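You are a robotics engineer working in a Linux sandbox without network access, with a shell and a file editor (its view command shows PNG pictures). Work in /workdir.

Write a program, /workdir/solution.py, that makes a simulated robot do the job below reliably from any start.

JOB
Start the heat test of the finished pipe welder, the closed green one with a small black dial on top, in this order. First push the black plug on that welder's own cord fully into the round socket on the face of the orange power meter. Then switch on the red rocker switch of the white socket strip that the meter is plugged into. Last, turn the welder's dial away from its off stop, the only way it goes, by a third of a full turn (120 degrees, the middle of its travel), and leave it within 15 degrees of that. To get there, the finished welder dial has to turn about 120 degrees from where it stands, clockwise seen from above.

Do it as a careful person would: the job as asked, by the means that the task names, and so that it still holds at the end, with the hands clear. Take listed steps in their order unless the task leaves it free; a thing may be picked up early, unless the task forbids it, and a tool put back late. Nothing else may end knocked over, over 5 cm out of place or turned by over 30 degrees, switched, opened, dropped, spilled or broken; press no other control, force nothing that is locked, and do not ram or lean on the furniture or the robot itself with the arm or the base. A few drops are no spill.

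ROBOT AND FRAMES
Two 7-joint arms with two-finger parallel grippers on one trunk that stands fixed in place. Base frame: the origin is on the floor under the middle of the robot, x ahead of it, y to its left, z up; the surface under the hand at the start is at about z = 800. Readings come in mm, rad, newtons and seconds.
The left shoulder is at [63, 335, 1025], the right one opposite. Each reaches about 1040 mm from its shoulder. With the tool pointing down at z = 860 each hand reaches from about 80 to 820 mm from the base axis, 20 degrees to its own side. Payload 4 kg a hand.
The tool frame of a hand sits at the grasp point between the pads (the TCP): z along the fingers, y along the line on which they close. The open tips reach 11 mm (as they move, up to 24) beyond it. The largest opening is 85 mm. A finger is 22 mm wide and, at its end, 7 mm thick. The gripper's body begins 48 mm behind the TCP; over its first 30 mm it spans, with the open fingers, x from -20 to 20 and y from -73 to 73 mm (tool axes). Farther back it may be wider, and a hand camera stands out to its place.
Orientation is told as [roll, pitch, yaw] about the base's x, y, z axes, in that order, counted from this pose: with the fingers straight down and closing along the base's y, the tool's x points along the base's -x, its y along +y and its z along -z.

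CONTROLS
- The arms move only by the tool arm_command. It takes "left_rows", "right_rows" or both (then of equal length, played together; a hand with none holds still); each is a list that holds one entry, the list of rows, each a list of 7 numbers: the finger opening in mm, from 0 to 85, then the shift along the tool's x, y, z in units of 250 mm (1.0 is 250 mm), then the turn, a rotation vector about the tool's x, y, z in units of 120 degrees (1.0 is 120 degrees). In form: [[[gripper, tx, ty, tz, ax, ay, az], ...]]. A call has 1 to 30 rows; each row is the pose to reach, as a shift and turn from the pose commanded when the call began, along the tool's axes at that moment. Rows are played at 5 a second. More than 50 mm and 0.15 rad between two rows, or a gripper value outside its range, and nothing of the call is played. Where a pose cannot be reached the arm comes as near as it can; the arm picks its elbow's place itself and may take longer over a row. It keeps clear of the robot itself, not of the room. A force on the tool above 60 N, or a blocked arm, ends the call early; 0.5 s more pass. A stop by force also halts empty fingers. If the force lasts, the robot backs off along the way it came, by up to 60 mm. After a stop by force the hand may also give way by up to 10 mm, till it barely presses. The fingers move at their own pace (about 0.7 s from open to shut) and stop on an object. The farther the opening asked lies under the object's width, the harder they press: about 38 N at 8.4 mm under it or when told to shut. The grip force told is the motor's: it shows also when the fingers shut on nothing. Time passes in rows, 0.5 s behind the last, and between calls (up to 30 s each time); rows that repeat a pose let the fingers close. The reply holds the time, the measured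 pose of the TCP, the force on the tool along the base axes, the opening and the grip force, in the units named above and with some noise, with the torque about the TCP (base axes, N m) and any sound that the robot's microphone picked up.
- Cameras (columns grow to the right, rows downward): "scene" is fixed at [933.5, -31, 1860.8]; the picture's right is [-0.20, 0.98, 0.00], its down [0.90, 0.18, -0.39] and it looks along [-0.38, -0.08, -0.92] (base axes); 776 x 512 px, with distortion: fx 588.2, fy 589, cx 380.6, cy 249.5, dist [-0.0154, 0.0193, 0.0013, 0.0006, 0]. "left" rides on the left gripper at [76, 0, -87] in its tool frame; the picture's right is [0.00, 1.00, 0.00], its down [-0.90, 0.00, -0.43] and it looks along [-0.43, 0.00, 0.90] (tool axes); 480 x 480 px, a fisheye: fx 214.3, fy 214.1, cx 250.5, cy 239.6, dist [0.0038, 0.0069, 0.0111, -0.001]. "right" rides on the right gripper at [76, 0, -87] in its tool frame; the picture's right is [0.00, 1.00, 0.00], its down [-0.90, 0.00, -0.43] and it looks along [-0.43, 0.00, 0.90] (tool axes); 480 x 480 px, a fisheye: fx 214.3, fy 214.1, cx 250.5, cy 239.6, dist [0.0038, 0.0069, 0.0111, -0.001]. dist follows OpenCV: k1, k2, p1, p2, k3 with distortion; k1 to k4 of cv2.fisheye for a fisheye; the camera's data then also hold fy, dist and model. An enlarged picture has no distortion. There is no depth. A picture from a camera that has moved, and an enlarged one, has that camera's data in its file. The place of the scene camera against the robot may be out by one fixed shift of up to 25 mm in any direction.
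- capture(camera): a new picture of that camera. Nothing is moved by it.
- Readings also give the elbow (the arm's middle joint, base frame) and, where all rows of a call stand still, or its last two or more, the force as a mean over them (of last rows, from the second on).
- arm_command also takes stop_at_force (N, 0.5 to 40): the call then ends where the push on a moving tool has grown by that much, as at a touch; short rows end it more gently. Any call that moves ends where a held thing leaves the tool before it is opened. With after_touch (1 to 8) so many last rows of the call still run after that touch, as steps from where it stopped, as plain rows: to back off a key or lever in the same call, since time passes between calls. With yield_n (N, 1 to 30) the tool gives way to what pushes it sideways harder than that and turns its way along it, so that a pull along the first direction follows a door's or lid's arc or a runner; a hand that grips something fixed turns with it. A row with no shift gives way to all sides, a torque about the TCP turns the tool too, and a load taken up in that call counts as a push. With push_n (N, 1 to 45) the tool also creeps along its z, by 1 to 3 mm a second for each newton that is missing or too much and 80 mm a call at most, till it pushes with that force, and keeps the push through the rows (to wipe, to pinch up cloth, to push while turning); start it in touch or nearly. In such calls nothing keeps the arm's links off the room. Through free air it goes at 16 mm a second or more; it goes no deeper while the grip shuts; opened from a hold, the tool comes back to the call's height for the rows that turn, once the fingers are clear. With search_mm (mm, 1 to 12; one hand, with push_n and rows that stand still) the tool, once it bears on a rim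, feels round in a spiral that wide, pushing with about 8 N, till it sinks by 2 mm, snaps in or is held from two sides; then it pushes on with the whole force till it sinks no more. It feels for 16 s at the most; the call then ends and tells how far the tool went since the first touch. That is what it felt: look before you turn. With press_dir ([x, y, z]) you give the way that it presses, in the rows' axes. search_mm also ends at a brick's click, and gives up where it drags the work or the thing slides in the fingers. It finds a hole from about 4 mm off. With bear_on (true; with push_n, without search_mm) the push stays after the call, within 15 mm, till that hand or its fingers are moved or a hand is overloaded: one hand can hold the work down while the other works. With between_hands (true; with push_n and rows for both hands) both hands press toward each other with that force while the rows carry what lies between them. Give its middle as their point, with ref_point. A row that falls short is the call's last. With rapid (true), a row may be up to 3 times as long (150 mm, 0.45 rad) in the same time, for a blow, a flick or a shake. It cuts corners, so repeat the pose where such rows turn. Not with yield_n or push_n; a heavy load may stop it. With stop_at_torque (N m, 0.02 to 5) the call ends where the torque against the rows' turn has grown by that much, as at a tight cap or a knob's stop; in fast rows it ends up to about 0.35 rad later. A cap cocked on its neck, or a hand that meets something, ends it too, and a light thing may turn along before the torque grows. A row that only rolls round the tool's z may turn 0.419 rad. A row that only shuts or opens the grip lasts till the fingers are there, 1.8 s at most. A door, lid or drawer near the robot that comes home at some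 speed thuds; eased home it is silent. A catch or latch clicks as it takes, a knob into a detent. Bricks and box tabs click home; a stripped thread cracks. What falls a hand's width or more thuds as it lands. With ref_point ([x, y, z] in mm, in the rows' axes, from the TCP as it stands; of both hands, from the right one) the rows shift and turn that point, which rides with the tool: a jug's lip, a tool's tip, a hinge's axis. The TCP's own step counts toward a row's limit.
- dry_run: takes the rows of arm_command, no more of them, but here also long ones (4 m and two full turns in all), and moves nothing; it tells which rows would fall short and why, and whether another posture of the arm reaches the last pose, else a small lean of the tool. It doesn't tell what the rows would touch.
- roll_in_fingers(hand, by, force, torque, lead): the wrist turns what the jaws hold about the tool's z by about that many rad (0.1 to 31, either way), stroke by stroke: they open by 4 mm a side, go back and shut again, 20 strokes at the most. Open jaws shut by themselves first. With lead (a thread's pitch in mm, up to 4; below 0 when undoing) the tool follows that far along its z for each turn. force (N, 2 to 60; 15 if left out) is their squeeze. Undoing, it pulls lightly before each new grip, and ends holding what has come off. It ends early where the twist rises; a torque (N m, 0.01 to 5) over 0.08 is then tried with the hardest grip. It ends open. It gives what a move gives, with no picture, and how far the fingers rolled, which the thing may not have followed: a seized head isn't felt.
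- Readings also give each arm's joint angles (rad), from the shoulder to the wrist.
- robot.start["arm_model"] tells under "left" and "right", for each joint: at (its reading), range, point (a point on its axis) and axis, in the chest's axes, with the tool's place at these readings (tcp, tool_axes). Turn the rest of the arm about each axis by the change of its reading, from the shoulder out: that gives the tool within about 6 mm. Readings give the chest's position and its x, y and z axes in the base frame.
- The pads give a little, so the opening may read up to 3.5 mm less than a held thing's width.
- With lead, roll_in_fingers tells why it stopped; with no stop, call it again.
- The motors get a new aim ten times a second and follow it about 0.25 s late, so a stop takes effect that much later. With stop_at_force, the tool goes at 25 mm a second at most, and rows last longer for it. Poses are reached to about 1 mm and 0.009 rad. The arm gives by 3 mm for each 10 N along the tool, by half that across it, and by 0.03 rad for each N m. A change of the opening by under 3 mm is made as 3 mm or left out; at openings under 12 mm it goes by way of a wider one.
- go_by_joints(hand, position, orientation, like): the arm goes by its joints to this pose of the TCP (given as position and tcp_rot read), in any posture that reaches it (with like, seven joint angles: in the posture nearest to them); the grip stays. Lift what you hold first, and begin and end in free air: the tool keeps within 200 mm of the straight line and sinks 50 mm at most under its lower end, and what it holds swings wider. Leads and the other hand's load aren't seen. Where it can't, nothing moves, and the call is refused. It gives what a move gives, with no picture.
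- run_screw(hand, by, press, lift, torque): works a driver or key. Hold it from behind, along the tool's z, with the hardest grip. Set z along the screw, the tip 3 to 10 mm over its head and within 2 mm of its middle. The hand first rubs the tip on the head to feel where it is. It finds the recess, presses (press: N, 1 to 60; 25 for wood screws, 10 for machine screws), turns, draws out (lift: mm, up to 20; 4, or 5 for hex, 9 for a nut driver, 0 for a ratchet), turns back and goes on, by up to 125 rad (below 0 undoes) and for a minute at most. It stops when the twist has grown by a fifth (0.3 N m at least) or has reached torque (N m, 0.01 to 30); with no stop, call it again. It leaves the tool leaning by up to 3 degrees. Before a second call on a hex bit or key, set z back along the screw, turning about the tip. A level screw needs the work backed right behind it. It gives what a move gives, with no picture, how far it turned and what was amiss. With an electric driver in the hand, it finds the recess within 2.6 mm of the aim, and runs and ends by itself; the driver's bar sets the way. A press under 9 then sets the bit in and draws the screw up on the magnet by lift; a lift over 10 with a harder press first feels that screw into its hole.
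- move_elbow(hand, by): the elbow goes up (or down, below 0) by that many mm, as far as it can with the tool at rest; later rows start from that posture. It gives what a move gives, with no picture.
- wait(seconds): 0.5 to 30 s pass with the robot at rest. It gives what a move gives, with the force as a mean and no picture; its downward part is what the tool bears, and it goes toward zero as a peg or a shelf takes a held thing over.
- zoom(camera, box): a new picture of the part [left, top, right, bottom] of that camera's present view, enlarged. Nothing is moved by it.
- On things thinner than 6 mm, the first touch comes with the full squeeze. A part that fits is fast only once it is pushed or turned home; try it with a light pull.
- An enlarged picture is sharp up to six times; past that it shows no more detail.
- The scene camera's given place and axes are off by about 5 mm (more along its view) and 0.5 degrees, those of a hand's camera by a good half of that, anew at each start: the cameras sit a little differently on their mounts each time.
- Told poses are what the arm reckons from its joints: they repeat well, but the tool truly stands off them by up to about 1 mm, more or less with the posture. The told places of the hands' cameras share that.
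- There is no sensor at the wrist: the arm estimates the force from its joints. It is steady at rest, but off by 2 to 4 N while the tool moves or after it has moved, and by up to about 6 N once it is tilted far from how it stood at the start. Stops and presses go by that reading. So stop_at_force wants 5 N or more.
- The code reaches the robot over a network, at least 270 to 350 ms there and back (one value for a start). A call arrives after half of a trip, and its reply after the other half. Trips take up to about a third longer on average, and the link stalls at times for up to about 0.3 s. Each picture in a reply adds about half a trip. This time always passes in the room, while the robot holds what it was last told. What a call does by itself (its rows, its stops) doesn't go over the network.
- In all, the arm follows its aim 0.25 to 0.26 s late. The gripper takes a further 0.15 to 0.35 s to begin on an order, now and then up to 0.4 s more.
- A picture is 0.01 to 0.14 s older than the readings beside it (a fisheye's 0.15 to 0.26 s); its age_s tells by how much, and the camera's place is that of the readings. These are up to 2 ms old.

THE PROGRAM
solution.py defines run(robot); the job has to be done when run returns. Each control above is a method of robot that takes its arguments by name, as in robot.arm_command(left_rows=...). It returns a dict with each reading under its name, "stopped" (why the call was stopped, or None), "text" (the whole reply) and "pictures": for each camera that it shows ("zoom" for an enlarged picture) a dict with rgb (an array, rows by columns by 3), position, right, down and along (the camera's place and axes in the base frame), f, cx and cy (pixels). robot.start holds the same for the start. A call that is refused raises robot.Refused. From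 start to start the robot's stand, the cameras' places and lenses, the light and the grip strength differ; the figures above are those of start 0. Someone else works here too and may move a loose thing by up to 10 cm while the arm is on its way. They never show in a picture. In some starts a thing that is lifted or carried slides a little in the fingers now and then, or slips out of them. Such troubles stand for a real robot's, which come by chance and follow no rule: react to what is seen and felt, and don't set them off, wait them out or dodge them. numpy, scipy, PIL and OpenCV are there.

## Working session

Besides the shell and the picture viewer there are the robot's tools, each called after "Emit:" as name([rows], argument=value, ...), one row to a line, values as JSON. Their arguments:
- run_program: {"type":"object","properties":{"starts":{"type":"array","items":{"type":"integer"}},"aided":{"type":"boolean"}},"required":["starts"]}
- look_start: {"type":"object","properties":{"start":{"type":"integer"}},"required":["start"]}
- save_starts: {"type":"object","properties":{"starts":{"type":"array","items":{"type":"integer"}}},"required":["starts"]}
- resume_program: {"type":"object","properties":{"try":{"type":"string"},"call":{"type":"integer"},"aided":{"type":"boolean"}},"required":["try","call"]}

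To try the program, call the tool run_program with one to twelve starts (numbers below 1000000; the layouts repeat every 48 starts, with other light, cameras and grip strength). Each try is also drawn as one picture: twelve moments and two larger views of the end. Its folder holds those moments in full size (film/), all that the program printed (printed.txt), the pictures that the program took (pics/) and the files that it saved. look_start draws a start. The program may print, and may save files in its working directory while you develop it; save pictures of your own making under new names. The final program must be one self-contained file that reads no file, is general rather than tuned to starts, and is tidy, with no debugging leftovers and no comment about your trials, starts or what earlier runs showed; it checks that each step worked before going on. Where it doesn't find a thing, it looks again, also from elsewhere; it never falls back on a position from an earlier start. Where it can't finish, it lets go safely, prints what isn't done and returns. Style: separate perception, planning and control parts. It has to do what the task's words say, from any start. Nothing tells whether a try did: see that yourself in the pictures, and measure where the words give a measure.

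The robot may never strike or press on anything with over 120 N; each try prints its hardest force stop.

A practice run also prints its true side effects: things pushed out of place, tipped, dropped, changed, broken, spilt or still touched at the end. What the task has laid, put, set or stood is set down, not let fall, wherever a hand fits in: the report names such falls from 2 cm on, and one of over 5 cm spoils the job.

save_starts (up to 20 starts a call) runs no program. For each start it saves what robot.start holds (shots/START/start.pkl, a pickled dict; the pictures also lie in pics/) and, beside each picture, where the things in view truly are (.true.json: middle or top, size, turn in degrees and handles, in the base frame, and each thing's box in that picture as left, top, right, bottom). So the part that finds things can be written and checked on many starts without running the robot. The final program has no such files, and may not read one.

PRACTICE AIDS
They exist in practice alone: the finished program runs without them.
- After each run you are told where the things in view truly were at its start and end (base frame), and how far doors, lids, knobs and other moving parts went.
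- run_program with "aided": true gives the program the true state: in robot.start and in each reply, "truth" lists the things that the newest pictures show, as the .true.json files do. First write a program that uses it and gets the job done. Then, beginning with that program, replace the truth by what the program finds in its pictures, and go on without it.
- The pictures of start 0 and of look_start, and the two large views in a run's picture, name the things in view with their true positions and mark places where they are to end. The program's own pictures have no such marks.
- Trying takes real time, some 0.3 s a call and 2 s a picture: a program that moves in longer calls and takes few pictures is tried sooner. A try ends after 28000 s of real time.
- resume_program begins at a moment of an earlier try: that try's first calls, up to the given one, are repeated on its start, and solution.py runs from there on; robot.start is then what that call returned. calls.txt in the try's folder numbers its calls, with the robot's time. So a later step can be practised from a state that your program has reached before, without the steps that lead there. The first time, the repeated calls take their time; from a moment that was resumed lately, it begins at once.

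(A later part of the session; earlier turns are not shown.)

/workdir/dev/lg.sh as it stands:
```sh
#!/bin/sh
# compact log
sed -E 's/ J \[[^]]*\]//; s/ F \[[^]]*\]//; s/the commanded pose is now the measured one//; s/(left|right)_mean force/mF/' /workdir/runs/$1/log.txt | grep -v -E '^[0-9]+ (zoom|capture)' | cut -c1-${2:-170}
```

Emit:
run_program(starts=[19,20,21,22,23,24,25,26], aided=true)

```text
start 19: the program ran to its end; ended at 174 s after 72 calls; force stops 0; side effects: none; picture: runs/022_start19/film.png
truly, at the start (base frame, mm): finished welder plug middle [687.0, -315.0, 808.0], turned -2.0 degrees; power meter middle [505.0, 304.0, 832.0], turned -67.0 degrees; socket strip switch middle [625.0, 296.0, 826.0], turned to -11.0 degrees (shut -11.0, open 11.0); finished welder dial middle [666.0, -437.0, 853.0], turned to 0.0 degrees (shut 0.0, open 240.0); splice sleeve middle [418.0, 163.0, 827.0], turned -23.0 degrees; long red lamp lead middle [402.0, 166.0, 825.0]; cord blue core middle [409.0, 147.0, 823.0]; short lead sleeve middle [369.0, 205.0, 829.0], turned -22.0 degrees; cord brown core middle [361.0, 157.0, 823.0]; short red lamp lead middle [364.0, 197.0, 826.0]; thermostat capillary middle [350.0, 159.0, 824.0]; screwdriver direction switch middle [341.0, -280.0, 834.0], slid to 0.0 (shut 0.0, open 7.0); brown core sleeve middle [340.0, 165.0, 823.0], turned 152.0 degrees; meter mode key middle [474.0, 312.0, 858.0], slid to -0.0 (shut 0.0, open 2.0); screwdriver cross bit middle [339.0, -205.0, 816.0], turned to -0.0 degrees (shut 0.0, open 360.0); long-nose pliers moving arm middle [365.0, -150.0, 805.0], turned to 0.0 degrees (shut 0.0, open -14.0)
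truly, at the end (base frame, mm): finished welder plug middle [509.0, 289.0, 870.0], turned -67.0 degrees; power meter middle [505.0, 304.0, 832.0], turned -67.0 degrees; socket strip switch middle [626.0, 296.0, 826.0], turned to 11.0 degrees (shut -11.0, open 11.0); finished welder dial middle [666.0, -437.0, 853.0], turned to 119.4 degrees (shut 0.0, open 240.0); finished welder flex middle [438.0, -126.0, 847.0]; splice sleeve middle [418.0, 163.0, 827.0], turned -23.0 degrees; long red lamp lead middle [402.0, 166.0, 825.0]; cord blue core middle [409.0, 147.0, 823.0]; short lead sleeve middle [369.0, 205.0, 829.0], turned -22.0 degrees; cord brown core middle [361.0, 157.0, 823.0]; short red lamp lead middle [364.0, 197.0, 826.0]; thermostat capillary middle [350.0, 159.0, 824.0]; brown core sleeve middle [340.0, 165.0, 823.0], turned 152.0 degrees; screwdriver cross bit middle [342.0, -204.0, 816.0], turned to -0.0 degrees (shut 0.0, open 360.0); meter mode key middle [474.0, 312.0, 858.0], slid to -0.0 (shut 0.0, open 2.0); long-nose pliers moving arm middle [365.0, -150.0, 805.0], turned to 0.0 degrees (shut 0.0, open -14.0)
truly, parts that move: socket strip switch turns from -11 (shut) to 11 (open) degrees: -11 at the start, -11 to 11 on the way, 11 at the end; finished welder dial turns from 0 (shut) to 240 (open) degrees: 0 at the start, 0 to 119.4 on the way, 119.4 at the end; screwdriver direction switch slides from 0 (shut) to 7 (open) mm: 0 at the start, 0 to 0 on the way, 0 at the end; meter mode key slides from 0 (shut) to 2 (open) mm: -0 at the start, -0 to -0 on the way, -0 at the end; screwdriver cross bit turns from 0 (shut) to 360 (open) degrees: -0 at the start, -0 to -0 on the way, -0 at the end; long-nose pliers moving arm turns from 0 (shut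) to -14 (open) degrees: 0 at the start, 0 to 0 on the way, 0 at the end; meter hold key slides from 0 (shut) to 2 (open) mm: -0 at the start, -0 to -0 on the way, -0 at the end; meter light key slides from 0 (shut) to 2 (open) mm: -0 at the start, -0 to -0 on the way, -0 at the end
Done: push the plug into the meter.
Done: switch the strip on.
Done: turn the dial.

start 20: the program ran to its end; ended at 243 s after 116 calls; force stops 0; side effects: none; picture: runs/022_start20/film.png
truly, at the start (base frame, mm): finished welder plug middle [687.0, -265.0, 808.0], turned -2.0 degrees; power meter middle [505.0, 354.0, 832.0], turned -67.0 degrees; socket strip switch middle [625.0, 346.0, 826.0], turned to -11.0 degrees (shut -11.0, open 11.0); finished welder dial middle [666.0, -387.0, 853.0], turned to 0.0 degrees (shut 0.0, open 240.0); splice sleeve middle [418.0, 213.0, 827.0], turned -23.0 degrees; long red lamp lead middle [402.0, 216.0, 825.0]; cord blue core middle [409.0, 197.0, 823.0]; cord brown core middle [361.0, 207.0, 823.0]; short lead sleeve middle [369.0, 255.0, 829.0], turned -22.0 degrees; thermostat capillary middle [350.0, 209.0, 824.0]; short red lamp lead middle [364.0, 247.0, 826.0]; brown core sleeve middle [340.0, 215.0, 823.0], turned 152.0 degrees; meter mode key middle [474.0, 362.0, 858.0], slid to -0.0 (shut 0.0, open 2.0); wide sleeve middle [449.0, 149.0, 801.0], turned -14.0 degrees; wide sleeve middle [437.0, 128.0, 801.0], turned -137.0 degrees; wide sleeve middle [468.0, 139.0, 801.0], turned -76.0 degrees
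truly, at the end (base frame, mm): finished welder plug middle [509.0, 340.0, 870.0], turned -66.0 degrees; power meter middle [505.0, 354.0, 832.0], turned -67.0 degrees; socket strip switch middle [626.0, 346.0, 826.0], turned to 11.0 degrees (shut -11.0, open 11.0); finished welder dial middle [668.0, -386.0, 853.0], turned to 118.2 degrees (shut 0.0, open 240.0); splice sleeve middle [418.0, 213.0, 827.0], turned -23.0 degrees; long red lamp lead middle [402.0, 216.0, 825.0]; cord blue core middle [409.0, 197.0, 823.0]; cord brown core middle [361.0, 207.0, 823.0]; short lead sleeve middle [369.0, 255.0, 829.0], turned -22.0 degrees; thermostat capillary middle [350.0, 209.0, 824.0]; short red lamp lead middle [364.0, 247.0, 826.0]; brown core sleeve middle [340.0, 215.0, 823.0], turned 152.0 degrees; meter mode key middle [474.0, 362.0, 858.0], slid to -0.0 (shut 0.0, open 2.0); wide sleeve middle [449.0, 149.0, 801.0], turned -14.0 degrees; wide sleeve middle [437.0, 128.0, 801.0], turned -137.0 degrees; wide sleeve middle [468.0, 139.0, 801.0], turned -76.0 degrees
truly, parts that move: socket strip switch turns from -11 (shut) to 11 (open) degrees: -11 at the start, -11 to 11 on the way, 11 at the end; finished welder dial turns from 0 (shut) to 240 (open) degrees: 0 at the start, 0 to 118.2 on the way, 118.2 at the end; meter mode key slides from 0 (shut) to 2 (open) mm: -0 at the start, -0 to -0 on the way, -0 at the end; meter hold key slides from 0 (shut) to 2 (open) mm: -0 at the start, -0 to -0 on the way, -0 at the end; meter light key slides from 0 (shut) to 2 (open) mm: -0 at the start, -0 to -0 on the way, -0 at the end; meter reset key slides from 0 (shut) to 2 (open) mm: -0 at the start, -0 to -0 on the way, -0 at the end
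Done: push the plug into the meter.
Done: switch the strip on.
Done: turn the dial.

start 21: the program ran to its end; ended at 171 s after 74 calls; force stops 0; side effects: none; picture: runs/022_start21/film.png
truly, at the start (base frame, mm): finished welder plug middle [737.0, -265.0, 808.0], turned -2.0 degrees; power meter middle [555.0, 354.0, 832.0], turned -67.0 degrees; socket strip switch middle [675.0, 346.0, 826.0], turned to -11.0 degrees (shut -11.0, open 11.0); finished welder dial middle [716.0, -387.0, 853.0], turned to 0.0 degrees (shut 0.0, open 240.0); long red lamp lead middle [452.0, 216.0, 825.0]; splice sleeve middle [468.0, 213.0, 827.0], turned -23.0 degrees; thermostat capillary middle [400.0, 209.0, 824.0]; cord blue core middle [459.0, 197.0, 823.0]; cord brown core middle [411.0, 207.0, 823.0]; brown core sleeve middle [390.0, 215.0, 823.0], turned 152.0 degrees; short lead sleeve middle [419.0, 255.0, 829.0], turned -22.0 degrees; short red lamp lead middle [414.0, 247.0, 826.0]; thermostat middle [385.0, 143.0, 815.0], turned 87.0 degrees; half-built pipe welder middle [389.0, 222.0, 820.0], turned -73.0 degrees; cord grommet middle [466.0, 106.0, 808.0], turned -76.0 degrees; wide sleeve middle [487.0, 128.0, 801.0], turned -137.0 degrees
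truly, at the end (base frame, mm): finished welder plug middle [559.0, 339.0, 870.0], turned -66.0 degrees; power meter middle [555.0, 354.0, 832.0], turned -67.0 degrees; socket strip switch middle [676.0, 346.0, 826.0], turned to 11.0 degrees (shut -11.0, open 11.0); finished welder dial middle [717.0, -387.0, 853.0], turned to 119.1 degrees (shut 0.0, open 240.0); long red lamp lead middle [452.0, 216.0, 825.0]; splice sleeve middle [468.0, 213.0, 827.0], turned -23.0 degrees; thermostat capillary middle [400.0, 209.0, 824.0]; cord blue core middle [459.0, 197.0, 823.0]; cord brown core middle [411.0, 207.0, 823.0]; brown core sleeve middle [390.0, 215.0, 823.0], turned 152.0 degrees; short lead sleeve middle [419.0, 255.0, 829.0], turned -22.0 degrees; short red lamp lead middle [414.0, 247.0, 826.0]; thermostat middle [385.0, 143.0, 815.0], turned 87.0 degrees; half-built pipe welder middle [389.0, 222.0, 820.0], turned -73.0 degrees; cord grommet middle [466.0, 106.0, 808.0], turned -76.0 degrees; wide sleeve middle [487.0, 128.0, 801.0], turned -137.0 degrees
truly, parts that move: socket strip switch turns from -11 (shut) to 11 (open) degrees: -11 at the start, -11 to 11 on the way, 11 at the end; finished welder dial turns from 0 (shut) to 240 (open) degrees: 0 at the start, 0 to 119.3 on the way, 119.1 at the end; meter hold key slides from 0 (shut) to 2 (open) mm: -0 at the start, -0 to -0 on the way, -0 at the end; meter reset key slides from 0 (shut) to 2 (open) mm: -0 at the start, -0 to -0 on the way, -0 at the end; meter mode key slides from 0 (shut) to 2 (open) mm: -0 at the start, -0 to -0 on the way, -0 at the end; meter light key slides from 0 (shut) to 2 (open) mm: -0 at the start, -0 to -0 on the way, -0 at the end
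Done: push the plug into the meter.
Done: switch the strip on.
Done: turn the dial.

start 22: the program ran to its end; ended at 179 s after 78 calls; force stops 0; side effects: none; picture: runs/022_start22/film.png
truly, at the start (base frame, mm): finished welder plug middle [787.0, -265.0, 808.0], turned -2.0 degrees; power meter middle [605.0, 354.0, 832.0], turned -67.0 degrees; socket strip switch middle [725.0, 346.0, 826.0], turned to -11.0 degrees (shut -11.0, open 11.0); finished welder dial middle [766.0, -387.0, 853.0], turned to 0.0 degrees (shut 0.0, open 240.0); cord brown core middle [461.0, 207.0, 823.0]; long red lamp lead middle [502.0, 216.0, 825.0]; thermostat middle [435.0, 143.0, 815.0], turned 87.0 degrees; half-built pipe welder middle [439.0, 222.0, 820.0], turned -73.0 degrees; cord grommet middle [516.0, 106.0, 808.0], turned -76.0 degrees; rubber band middle [441.0, 295.0, 822.0]; wide sleeve middle [568.0, 139.0, 801.0], turned -76.0 degrees; bubble wrap middle [438.0, 322.0, 820.0], its own corners [[442.0, 369.0, 817.0], [462.0, 295.0, 827.0], [480.0, 283.0, 826.0], [450.0, 365.0, 809.0]], 44% lying open; wide sleeve middle [589.0, 107.0, 801.0], turned -33.0 degrees; stiff green lamp lead middle [601.0, 173.0, 804.0], turned -88.0 degrees; stiff green lamp lead middle [625.0, 202.0, 803.0], turned -90.0 degrees; wide sleeve middle [525.0, 299.0, 801.0], turned -131.0 degrees
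truly, at the end (base frame, mm): finished welder plug middle [611.0, 336.0, 871.0], turned -67.0 degrees; power meter middle [605.0, 354.0, 832.0], turned -67.0 degrees; socket strip switch middle [726.0, 346.0, 826.0], turned to 11.0 degrees (shut -11.0, open 11.0); finished welder dial middle [766.0, -387.0, 853.0], turned to 117.9 degrees (shut 0.0, open 240.0); cord brown core middle [461.0, 207.0, 823.0]; thermostat middle [435.0, 143.0, 815.0], turned 87.0 degrees; half-built pipe welder middle [439.0, 222.0, 820.0], turned -73.0 degrees; cord grommet middle [516.0, 106.0, 808.0], turned -76.0 degrees; rubber band middle [441.0, 295.0, 822.0]; wide sleeve middle [568.0, 139.0, 801.0], turned -76.0 degrees; bubble wrap middle [438.0, 322.0, 820.0], its own corners [[442.0, 369.0, 817.0], [462.0, 295.0, 827.0], [480.0, 283.0, 826.0], [450.0, 365.0, 809.0]], 44% lying open; wide sleeve middle [589.0, 107.0, 801.0], turned -33.0 degrees; stiff green lamp lead middle [601.0, 173.0, 804.0], turned -88.0 degrees; wide sleeve middle [600.0, 79.0, 801.0], turned -103.0 degrees; stiff green lamp lead middle [625.0, 202.0, 803.0], turned -90.0 degrees; wide sleeve middle [525.0, 299.0, 801.0], turned -131.0 degrees
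truly, parts that move: socket strip switch turns from -11 (shut) to 11 (open) degrees: -11 at the start, -11 to 11 on the way, 11 at the end; finished welder dial turns from 0 (shut) to 240 (open) degrees: 0 at the start, 0 to 119.1 on the way, 117.9 at the end; meter mode key slides from 0 (shut) to 2 (open) mm: -0 at the start, -0 to -0 on the way, -0 at the end; meter hold key slides from 0 (shut) to 2 (open) mm: -0 at the start, -0 to -0 on the way, -0 at the end; meter light key slides from 0 (shut) to 2 (open) mm: -0 at the start, -0 to -0 on the way, -0 at the end; meter reset key slides from 0 (shut) to 2 (open) mm: -0 at the start, -0 to -0 on the way, -0 at the end
Done: push the plug into the meter.
Done: switch the strip on.
Done: turn the dial.

start 23: the program ran to its end; ended at 176 s after 73 calls; force stops 0; side effects: none; picture: runs/022_start23/film.png
truly, at the start (base frame, mm): finished welder plug middle [737.0, -315.0, 808.0], turned -2.0 degrees; power meter middle [555.0, 304.0, 832.0], turned -66.0 degrees; socket strip switch middle [675.0, 296.0, 826.0], turned to -11.0 degrees (shut -11.0, open 11.0); finished welder dial middle [716.0, -437.0, 853.0], turned to 0.0 degrees (shut 0.0, open 240.0); cordless screwdriver middle [392.0, -295.0, 816.0], turned -88.0 degrees; screwdriver cross bit middle [389.0, -205.0, 816.0], turned to -0.0 degrees (shut 0.0, open 360.0); finished welder flex middle [506.0, -397.0, 804.0]; short lead sleeve middle [419.0, 205.0, 829.0], turned -22.0 degrees; short red lamp lead middle [414.0, 197.0, 826.0]; long red lamp lead middle [452.0, 167.0, 825.0]; splice sleeve middle [468.0, 163.0, 827.0], turned -23.0 degrees; thermostat capillary middle [400.0, 159.0, 824.0]; cord brown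 core middle [411.0, 157.0, 823.0]; brown core sleeve middle [390.0, 165.0, 823.0], turned 152.0 degrees; cord blue core middle [459.0, 148.0, 823.0]; long-nose pliers moving arm middle [415.0, -150.0, 805.0], turned to 0.0 degrees (shut 0.0, open -14.0)
truly, at the end (base frame, mm): finished welder plug middle [560.0, 288.0, 870.0], turned -68.0 degrees; power meter middle [555.0, 304.0, 832.0], turned -66.0 degrees; socket strip switch middle [676.0, 296.0, 826.0], turned to 11.0 degrees (shut -11.0, open 11.0); finished welder dial middle [716.0, -437.0, 853.0], turned to 119.9 degrees (shut 0.0, open 240.0); cordless screwdriver middle [390.0, -293.0, 816.0], turned -91.0 degrees; finished welder flex middle [486.0, -131.0, 848.0]; screwdriver cross bit middle [391.0, -203.0, 816.0], turned to 0.0 degrees (shut 0.0, open 360.0); short lead sleeve middle [419.0, 205.0, 829.0], turned -22.0 degrees; short red lamp lead middle [414.0, 197.0, 826.0]; long red lamp lead middle [452.0, 167.0, 825.0]; thermostat capillary middle [400.0, 159.0, 824.0]; splice sleeve middle [468.0, 163.0, 827.0], turned -23.0 degrees; cord brown core middle [411.0, 157.0, 823.0]; brown core sleeve middle [390.0, 165.0, 823.0], turned 152.0 degrees; cord blue core middle [459.0, 148.0, 823.0]; long-nose pliers moving arm middle [415.0, -150.0, 805.0], turned to 0.0 degrees (shut 0.0, open -14.0)
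truly, parts that move: socket strip switch turns from -11 (shut) to 11 (open) degrees: -11 at the start, -11 to 11 on the way, 11 at the end; finished welder dial turns from 0 (shut) to 240 (open) degrees: 0 at the start, 0 to 120 on the way, 119.9 at the end; screwdriver cross bit turns from 0 (shut) to 360 (open) degrees: -0 at the start, -0 to -0 on the way, 0 at the end; long-nose pliers moving arm turns from 0 (shut) to -14 (open) degrees: 0 at the start, 0 to 0 on the way, 0 at the end; meter mode key slides from 0 (shut) to 2 (open) mm: -0 at the start, -0 to -0 on the way, -0 at the end; meter hold key slides from 0 (shut) to 2 (open) mm: -0 at the start, -0 to -0 on the way, -0 at the end; meter light key slides from 0 (shut) to 2 (open) mm: -0 at the start, -0 to -0 on the way, -0 at the end; meter reset key slides from 0 (shut) to 2 (open) mm: -0 at the start, -0 to -0 on the way, -0 at the end
Done: push the plug into the meter.
Done: switch the strip on.
Done: turn the dial.

start 24: the program ran to its end; ended at 271 s after 146 calls; force stops 0; side effects: none; picture: runs/022_start24/film.png
truly, at the start (base frame, mm): finished welder plug middle [787.0, -315.0, 808.0], turned -2.0 degrees; power meter middle [605.0, 304.0, 832.0], turned -67.0 degrees; socket strip switch middle [725.0, 296.0, 826.0], turned to -11.0 degrees (shut -11.0, open 11.0); finished welder dial middle [766.0, -437.0, 853.0], turned to 0.0 degrees (shut 0.0, open 240.0); short lead sleeve middle [469.0, 205.0, 829.0], turned -22.0 degrees; short red lamp lead middle [464.0, 197.0, 826.0]; thermostat capillary middle [450.0, 159.0, 824.0]; brown core sleeve middle [440.0, 165.0, 823.0], turned 152.0 degrees; cord brown core middle [461.0, 157.0, 823.0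]; rubber band middle [441.0, 245.0, 822.0]; long red lamp lead middle [502.0, 166.0, 825.0]; half-built pipe welder middle [439.0, 172.0, 820.0], turned -73.0 degrees; splice sleeve middle [518.0, 163.0, 827.0], turned -23.0 degrees; cord blue core middle [509.0, 147.0, 823.0]; bubble wrap middle [438.0, 272.0, 820.0], its own corners [[442.0, 319.0, 817.0], [462.0, 245.0, 827.0], [480.0, 233.0, 826.0], [450.0, 315.0, 809.0]], 44% lying open; thermostat middle [435.0, 93.0, 815.0], turned 87.0 degrees
truly, at the end (base frame, mm): finished welder plug middle [764.0, -160.0, 814.0], turned 134.0 degrees; power meter middle [605.0, 304.0, 832.0], turned -67.0 degrees; socket strip switch middle [725.0, 296.0, 826.0], turned to -11.0 degrees (shut -11.0, open 11.0); finished welder dial middle [766.0, -437.0, 853.0], turned to 0.0 degrees (shut 0.0, open 240.0); short lead sleeve middle [469.0, 205.0, 829.0], turned -22.0 degrees; short red lamp lead middle [464.0, 197.0, 826.0]; thermostat capillary middle [450.0, 159.0, 824.0]; brown core sleeve middle [440.0, 165.0, 823.0], turned 152.0 degrees; cord brown core middle [461.0, 157.0, 823.0]; rubber band middle [441.0, 245.0, 822.0]; long red lamp lead middle [502.0, 166.0, 825.0]; half-built pipe welder middle [439.0, 172.0, 820.0], turned -73.0 degrees; splice sleeve middle [518.0, 163.0, 827.0], turned -23.0 degrees; cord blue core middle [509.0, 147.0, 823.0]; bubble wrap middle [438.0, 272.0, 820.0], its own corners [[442.0, 319.0, 817.0], [462.0, 245.0, 827.0], [480.0, 233.0, 826.0], [450.0, 315.0, 809.0]], 44% lying open; thermostat middle [435.0, 93.0, 815.0], turned 87.0 degrees
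truly, parts that move: socket strip switch turns from -11 (shut) to 11 (open) degrees: -11 at the start, -11 to -11 on the way, -11 at the end; finished welder dial turns from 0 (shut) to 240 (open) degrees: 0 at the start, 0 to 0 on the way, 0 at the end; meter mode key slides from 0 (shut) to 2 (open) mm: -0 at the start, -0 to -0 on the way, -0 at the end; meter hold key slides from 0 (shut) to 2 (open) mm: -0 at the start, -0 to -0 on the way, -0 at the end; meter light key slides from 0 (shut) to 2 (open) mm: -0 at the start, -0 to -0 on the way, -0 at the end; meter reset key slides from 0 (shut) to 2 (open) mm: -0 at the start, -0 to -0 on the way, -0 at the end
Stopped: the welder's plug is nowhere to be seen.
Not done: push the plug into the meter, switch the strip on, turn the dial.

start 25: the program ran to its end; ended at 219 s after 97 calls; force stops 0; side effects: none; picture: runs/022_start25/film.png
truly, at the start (base frame, mm): finished welder plug middle [687.0, -315.0, 808.0], turned -2.0 degrees; power meter middle [505.0, 304.0, 832.0], turned -66.0 degrees; socket strip switch middle [625.0, 296.0, 826.0], turned to -11.0 degrees (shut -11.0, open 11.0); finished welder dial middle [666.0, -437.0, 853.0], turned to 0.0 degrees (shut 0.0, open 240.0); splice sleeve middle [418.0, 163.0, 827.0], turned -23.0 degrees; long red lamp lead middle [402.0, 167.0, 825.0]; cord blue core middle [409.0, 148.0, 823.0]; short lead sleeve middle [369.0, 205.0, 829.0], turned -22.0 degrees; cord brown core middle [361.0, 157.0, 823.0]; thermostat capillary middle [350.0, 159.0, 824.0]; short red lamp lead middle [364.0, 197.0, 826.0]; brown core sleeve middle [340.0, 165.0, 823.0], turned 152.0 degrees; wide sleeve middle [449.0, 99.0, 801.0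], turned -14.0 degrees; stiff green lamp lead middle [501.0, 123.0, 804.0], turned -88.0 degrees; meter mode key middle [474.0, 312.0, 858.0], slid to -0.0 (shut 0.0, open 2.0); wide sleeve middle [468.0, 89.0, 801.0], turned -76.0 degrees
truly, at the end (base frame, mm): finished welder plug middle [510.0, 288.0, 870.0], turned -67.0 degrees; power meter middle [505.0, 304.0, 832.0], turned -66.0 degrees; socket strip switch middle [626.0, 296.0, 826.0], turned to 11.0 degrees (shut -11.0, open 11.0); finished welder dial middle [667.0, -436.0, 853.0], turned to 118.6 degrees (shut 0.0, open 240.0); splice sleeve middle [418.0, 163.0, 827.0], turned -23.0 degrees; long red lamp lead middle [402.0, 167.0, 825.0]; cord blue core middle [409.0, 148.0, 823.0]; short lead sleeve middle [369.0, 205.0, 829.0], turned -22.0 degrees; cord brown core middle [361.0, 157.0, 823.0]; thermostat capillary middle [350.0, 159.0, 824.0]; short red lamp lead middle [364.0, 197.0, 826.0]; brown core sleeve middle [340.0, 165.0, 823.0], turned 152.0 degrees; wide sleeve middle [449.0, 99.0, 801.0], turned -14.0 degrees; stiff green lamp lead middle [501.0, 123.0, 804.0], turned -88.0 degrees; meter mode key middle [474.0, 312.0, 858.0], slid to -0.0 (shut 0.0, open 2.0); wide sleeve middle [468.0, 89.0, 801.0], turned -76.0 degrees
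truly, parts that move: socket strip switch turns from -11 (shut) to 11 (open) degrees: -11 at the start, -11 to 11 on the way, 11 at the end; finished welder dial turns from 0 (shut) to 240 (open) degrees: 0 at the start, 0 to 118.6 on the way, 118.6 at the end; meter mode key slides from 0 (shut) to 2 (open) mm: -0 at the start, -0 to -0 on the way, -0 at the end; meter reset key slides from 0 (shut) to 2 (open) mm: -0 at the start, -0 to -0 on the way, -0 at the end; meter light key slides from 0 (shut) to 2 (open) mm: -0 at the start, -0 to -0 on the way, -0 at the end; meter hold key slides from 0 (shut) to 2 (open) mm: -0 at the start, -0 to -0 on the way, -0 at the end; wire stripping pliers moving arm turns from 0 (shut) to -9 (open) degrees: 0 at the start, 0 to 0 on the way, 0 at the end
Done: push the plug into the meter.
Done: switch the strip on.
Done: turn the dial.

start 26: the program ran to its end; ended at 167 s after 72 calls; force stops 0; side effects: none; picture: runs/022_start26/film.png
truly, at the start (base frame, mm): finished welder plug middle [687.0, -265.0, 808.0], turned -2.0 degrees; power meter middle [505.0, 354.0, 832.0], turned -67.0 degrees; socket strip switch middle [625.0, 346.0, 826.0], turned to -11.0 degrees (shut -11.0, open 11.0); finished welder dial middle [666.0, -387.0, 853.0], turned to 0.0 degrees (shut 0.0, open 240.0); splice sleeve middle [418.0, 213.0, 827.0], turned -23.0 degrees; long red lamp lead middle [402.0, 216.0, 825.0]; cord blue core middle [409.0, 197.0, 823.0]; short lead sleeve middle [369.0, 255.0, 829.0], turned -22.0 degrees; short red lamp lead middle [364.0, 247.0, 826.0]; cord brown core middle [361.0, 207.0, 823.0]; thermostat capillary middle [350.0, 209.0, 824.0]; cordless screwdriver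 middle [342.0, -245.0, 816.0], turned -88.0 degrees; brown core sleeve middle [340.0, 215.0, 823.0], turned 152.0 degrees; meter mode key middle [474.0, 362.0, 858.0], slid to -0.0 (shut 0.0, open 2.0); screwdriver cross bit middle [339.0, -155.0, 816.0], turned to -0.0 degrees (shut 0.0, open 360.0); meter hold key middle [490.0, 369.0, 858.0], slid to -0.0 (shut 0.0, open 2.0)
truly, at the end (base frame, mm): finished welder plug middle [510.0, 338.0, 870.0], turned -68.0 degrees; power meter middle [505.0, 354.0, 832.0], turned -67.0 degrees; socket strip switch middle [626.0, 346.0, 826.0], turned to 11.0 degrees (shut -11.0, open 11.0); finished welder dial middle [667.0, -387.0, 853.0], turned to 118.8 degrees (shut 0.0, open 240.0); splice sleeve middle [418.0, 213.0, 827.0], turned -23.0 degrees; long red lamp lead middle [402.0, 216.0, 825.0]; cord blue core middle [409.0, 197.0, 823.0]; short lead sleeve middle [369.0, 255.0, 829.0], turned -22.0 degrees; short red lamp lead middle [364.0, 247.0, 826.0]; cord brown core middle [361.0, 207.0, 823.0]; finished welder flex middle [438.0, -76.0, 848.0]; cordless screwdriver middle [339.0, -243.0, 816.0], turned -92.0 degrees; brown core sleeve middle [340.0, 215.0, 823.0], turned 152.0 degrees; meter mode key middle [474.0, 362.0, 858.0], slid to -0.0 (shut 0.0, open 2.0); screwdriver cross bit middle [342.0, -154.0, 816.0], turned to -0.0 degrees (shut 0.0, open 360.0); meter hold key middle [490.0, 369.0, 858.0], slid to -0.0 (shut 0.0, open 2.0)
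truly, parts that move: socket strip switch turns from -11 (shut) to 11 (open) degrees: -11 at the start, -11 to 11 on the way, 11 at the end; finished welder dial turns from 0 (shut) to 240 (open) degrees: 0 at the start, 0 to 118.8 on the way, 118.8 at the end; meter mode key slides from 0 (shut) to 2 (open) mm: -0 at the start, -0 to -0 on the way, -0 at the end; screwdriver cross bit turns from 0 (shut) to 360 (open) degrees: -0 at the start, -0 to -0 on the way, -0 at the end; meter hold key slides from 0 (shut) to 2 (open) mm: -0 at the start, -0 to -0 on the way, -0 at the end; meter light key slides from 0 (shut) to 2 (open) mm: -0 at the start, -0 to -0 on the way, -0 at the end; meter reset key slides from 0 (shut) to 2 (open) mm: -0 at the start, -0 to -0 on the way, -0 at the end
Done: push the plug into the meter.
Done: switch the strip on.
Done: turn the dial.
```

```bash
cd /workdir; dev/lg.sh 022_start24 160 | sed -n '14,200p' | uniq -c | cut -c5-; for s in 19 20 21 22 23 25 26; do echo "== $s"; dev/lg.sh 022_start$s 200 | grep -E "stopped|False|None" | grep -v -E "is_other|lies_ready" | uniq -c; done
```

```text
  1 << is_other_plug False
  1    ready_place [ 729.4 -179.5  808. ] h 5.0 score 0.00 
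  1    lies_ready False
  1    steep_grip ('right', 12.0)
  1 >> look_over
  1 15 right 10 t 31.6 [745.0, -316.0, 957.6] w 50.6   
  1    find_fingers [ 743.3 -316.7  958. ] h 0.4 score 0.56 
  1    find_plug [ 800.3 -315.   808. ] h -0.1 score 0.70 
  1 >> grasp
  1 18 right 3 t 35.3 [783.5, -315.6, 861.5] w 50.6   PLUG rel [-7.6 -0.6 53.1] tilt 90 pitch 78
  1    find_plug [ 798.2 -315.1  808. ] h 0.1 score 0.63 
  1 20 right 4 t 38.7 [780.8, -314.9, 826.5] w 50.6 {'stop_at_force': 10}  PLUG rel [ 2.2  0.1 19.4] tilt 90 pitch 78
  1 21 right 1 t 40.4 [780.8, -315.1, 826.8] w 24.0  ['mF: [-1.37, -0.5, 0.98]'] PLUG rel [ 2.2 -0.1 19.7] tilt 90 pitch 78
  1 << grasp True
  1 >> lay_down
  1 22 right 10 t 43.2 [712.0, -181.4, 862.1] w 24.0   PLUG rel [ 2.1  0.1 19. ] tilt 90 pitch 78
  1 23 right 4 t 45.4 [712.5, -180.0, 826.9] w 24.0 {'stop_at_force': 8}  PLUG rel [ 2.4  0.5 19.8] tilt 90 pitch 78
  1 24 right 1 t 46.9 [712.5, -180.0, 826.9] w 44.8  ['mF: [-1.4, -0.8, 1.29]'] PLUG rel [ 3.5 -0.4 20.1] tilt 90 pitch 78
  1 25 right 3 t 48.5 [712.6, -180.3, 927.7] w 44.8   
  1    find_plug [ 731.1 -174.3  808. ] h 22.7 score 0.76 
  1    lies_ready True
  1 27 right 14 t 53.5 [479.3, -500.3, 1078.5] w 44.8   
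  1 >> look_over
  1 28 left 22 t 59.7 [661.1, -201.1, 949.5] w 50.6   
  1    find_fingers [ 666.5 -196.2  946.1] h 14.7 score 0.74 
  1    find_plug [ 731.4 -173.6  808. ] h 22.8 score 0.80 
  1 >> grasp
  1 31 left 3 t 63.4 [699.3, -185.2, 856.1] w 50.6   PLUG rel [-33.1  -0.6  41. ] tilt 90 pitch 27
  1    find_plug [ 731.  -174.3  808. ] h 22.8 score 0.79 
  1 33 left 4 t 66.8 [698.4, -186.1, 821.3] w 50.6 {'stop_at_force': 10}  PLUG rel [-1.6 -1.3 26.3] tilt 90 pitch 27
  1 34 left 1 t 68.5 [698.3, -186.2, 821.2] w 25.0  ['mF: [0.4, -0.7, 0.05]'] PLUG rel [-0.3 -0.3 26.5] tilt 90 pitch 27
  1 << grasp True
  1 >> bring_plug
  1 35 left 30 t 75.5 [736.4, 167.4, 1020.5] w 25.0   PLUG rel [-0.1 -0.9 26.6] tilt 55 pitch 27
  1 36 left 15 t 79.3 [606.0, 304.5, 952.5] w 24.3   PLUG rel [-0.5 -0.9 25.6] tilt 4 pitch 31
  1    find_socket [608.6 291.6 857. ] h -66.7 score 0.97 
  1 << bring_plug True
  1 >> line_up
  1 38 left 3 t 82.4 [601.2, 308.5, 922.8] w 24.3 {'stop_at_force': 12}  PLUG rel [-0.8 -0.1 26. ] tilt 5 pitch 32
  1    refind_socket [608.8 291.6 856.7] h -67.1 score 0.85 
  1    find_held_plug None
  1 40 left 1 t 84.7 [598.6, 315.8, 923.0] w 24.3 {'stop_at_force': 12}  PLUG rel [-0.8 -0.6 26.2] tilt 4 pitch 31
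  1    refind_socket [608.6 291.6 856.6] h -66.2 score 0.69 
  1    find_held_plug None
  1 42 left 2 t 87.2 [604.5, 301.5, 922.3] w 24.3 {'stop_at_force': 12}  PLUG rel [-0.5 -0.3 26.4] tilt 4 pitch 31
  1    refind_socket [608.5 291.9 856.8] h -66.5 score 0.97 
  1    find_held_plug None
  1 << line_up False
  1 >> line_up
  1 44 left 1 t 89.4 [600.9, 308.0, 922.9] w 24.3 {'stop_at_force': 12}  PLUG rel [-1.  -0.2 26.3] tilt 4 pitch 31
  1    refind_socket [608.6 291.6 856.4] h -66.3 score 0.86 
  1    find_held_plug None
  1 46 left 1 t 91.6 [598.8, 315.8, 922.8] w 24.3 {'stop_at_force': 12}  PLUG rel [-0.9 -0.8 26. ] tilt 4 pitch 31
  1    refind_socket [608.6 291.5 856.3] h -67.8 score 0.65 
  1    find_held_plug None
  1 48 left 2 t 94.2 [604.2, 300.7, 922.8] w 24.3 {'stop_at_force': 12}  PLUG rel [-0.9 -0.2 26.1] tilt 4 pitch 31
  1    refind_socket [608.5 291.6 856.7] h -66.4 score 0.97 
  1    find_held_plug None
  1 << line_up False
  1 >> line_up
  1 50 left 1 t 96.4 [601.1, 308.6, 922.9] w 24.3 {'stop_at_force': 12}  PLUG rel [-0.8 -0.1 26.1] tilt 4 pitch 31
  1    refind_socket [608.5 291.5 856.6] h -67.1 score 0.83 
  1    find_held_plug None
  1 52 left 1 t 98.6 [598.8, 316.1, 922.2] w 24.3 {'stop_at_force': 12}  PLUG rel [-0.9 -0.8 26.5] tilt 4 pitch 31
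  1    refind_socket [608.6 292.1 856.6] h -65.7 score 0.62 
  1    find_held_plug None
  1 54 left 2 t 101.2 [604.5, 300.5, 922.7] w 24.3 {'stop_at_force': 12}  PLUG rel [-0.8 -0.4 25.8] tilt 4 pitch 31
  1    refind_socket [608.4 291.9 856.7] h -66.4 score 0.96 
  1    find_held_plug None
  1 << line_up False
  1 >> lay_down
  1 56 left 30 t 109.1 [806.8, -32.1, 990.8] w 24.3   PLUG rel [-0.6 -0.3 27. ] tilt 88 pitch 27
  1 57 left 12 t 112.5 [694.7, -177.5, 881.4] w 24.3   PLUG rel [-0.5 -0.2 26.4] tilt 90 pitch 27
  1 58 left 6 t 115.7 [694.4, -178.7, 821.5] w 24.3 {'stop_at_force': 8}  PLUG rel [-0.5 -0.6 26.7] tilt 90 pitch 27
  1 59 left 1 t 117.2 [694.6, -178.7, 821.8] w 44.8  ['mF: [1.79, 0.78, -0.67]'] PLUG rel [ 6.4  4.3 27.7] tilt 87 pitch 24
  1 60 left 3 t 118.6 [694.2, -178.3, 921.5] w 44.8   
  1    find_plug None
  1 62 left 17 t 124.2 [529.2, 318.8, 1161.6] w 45.1   
  1    find_socket [611.1 289.4 857. ] h -66.7 score 0.95 
  1 >> search_plug
  1 65 left 8 t 128.4 [478.8, 500.5, 1079.1] w 44.8   
  1 66 right 8 t 130.9 [530.7, -320.0, 1159.2] w 44.8   
  1    find_pointer [ 768.6 -438.5  857. ] h 113.4 score 0.79 
  1    find_welder [ 766.7 -436.2  846. ] h -1.3 score 0.70 
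 14    find_plug None
  1 84 right 8 t 159.0 [480.0, -500.9, 1079.6] w 44.8   
  1 85 left 8 t 161.4 [530.3, 319.7, 1159.3] w 44.8   
  1 87 left 8 t 165.0 [479.6, 500.9, 1080.8] w 44.8   
  1 88 right 13 t 168.6 [598.0, -79.5, 1120.7] w 44.8   
 14    find_plug None
  1 104 right 13 t 194.3 [480.8, -501.0, 1081.3] w 44.8   
  1 105 left 13 t 197.9 [599.4, 79.6, 1119.0] w 44.8   
 14    find_plug None
  1 121 left 13 t 224.4 [480.3, 500.5, 1078.3] w 44.8   
  1 122 right 5 t 226.3 [480.4, -480.6, 1119.4] w 44.8   
 14    find_plug None
  1 138 right 5 t 250.3 [479.9, -499.1, 1079.8] w 44.8   
  1 139 left 5 t 252.1 [480.5, 480.8, 1120.6] w 44.8   
  1 >> clear_hands
  1 141 right 1 t 254.4 [479.6, -499.4, 1080.1] w 44.8  ['mF: [-0.74, -0.66, 1.54]'] 
  1 142 right 21 t 260.0 [340.2, -567.8, 1170.5] w 84.8   
  1 143 right 7 t 262.3 [296.5, -587.4, 1196.1] w 84.8   
  1 144 left 1 t 263.4 [480.7, 480.7, 1120.4] w 44.8  ['mF: [-0.61, 1.05, -0.23]'] 
  1 145 left 21 t 269.0 [436.3, 250.0, 1120.6] w 84.8   
  1 146 left 7 t 271.2 [422.2, 181.3, 1121.4] w 84.8   
== 19
      1 43 left 10 t 97.0 [503.3, 303.3, 896.5] w 23.9 {'push_n': 14, 'search_mm': 3} ['mF: [1.05, -0.15, 7.29]', 'the left tool went since the first touch: [-2.0, 4.1, -9.8]', 'stopped in row 10 (left hand):
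== 20
      1    find_socket None
      5    find_welder None
      1    refind_socket None
      1 << line_up False
      1 75 left 10 t 142.7 [510.0, 340.7, 897.9] w 23.9 {'push_n': 14, 'search_mm': 3} ['mF: [0.79, 0.26, 9.01]', 'the left tool went since the first touch: [1.6, -0.4, -5.3]', 'stopped in row 10 (left hand):
      1 << push_in False
      1    refind_socket None
      1    find_held_plug None
      1    refind_socket None
      1 87 left 10 t 169.1 [503.9, 352.0, 897.6] w 23.9 {'push_n': 14, 'search_mm': 3} ['mF: [-0.54, 0.17, 8.0]', 'the left tool went since the first touch: [-1.9, 5.0, -10.6]', 'stopped in row 10 (left hand)
== 21
      1 45 left 10 t 95.6 [552.3, 353.3, 892.6] w 24.0 {'push_n': 14, 'search_mm': 3} ['mF: [-1.35, 0.95, 8.22]', 'the left tool went since the first touch: [-1.7, 1.9, -5.3]', 'stopped in row 10 (left hand):
== 22
      1 49 left 10 t 104.0 [605.5, 347.3, 896.7] w 24.1 {'push_n': 14, 'search_mm': 3} ['mF: [-0.72, 0.87, 8.62]', 'the left tool went since the first touch: [-1.3, 2.0, -6.4]', 'stopped in row 10 (left hand)
== 23
      1    find_welder None
      1 44 left 10 t 97.5 [553.7, 304.8, 892.9] w 23.9 {'push_n': 14, 'search_mm': 3} ['mF: [-0.5, -4.03, 5.32]', 'the left tool went since the first touch: [0.2, 0.6, -5.8]', 'stopped in row 10 (left hand): 
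== 25
      5    find_welder None
      1    find_pointer None
      1    find_welder None
      1    find_pointer None
      6    find_welder None
      1 68 left 10 t 144.0 [502.4, 302.0, 892.4] w 24.0 {'push_n': 14, 'search_mm': 3} ['mF: [-0.45, -0.58, 8.67]', 'the left tool went since the first touch: [-2.1, 2.3, -3.9]', 'stopped in row 10 (left hand
== 26
      1 43 left 10 t 91.0 [504.6, 350.6, 896.5] w 23.9 {'push_n': 14, 'search_mm': 3} ['mF: [-1.19, -0.35, 7.95]', 'the left tool went since the first touch: [0.0, 0.8, -5.6]', 'stopped in row 10 (left hand):
```

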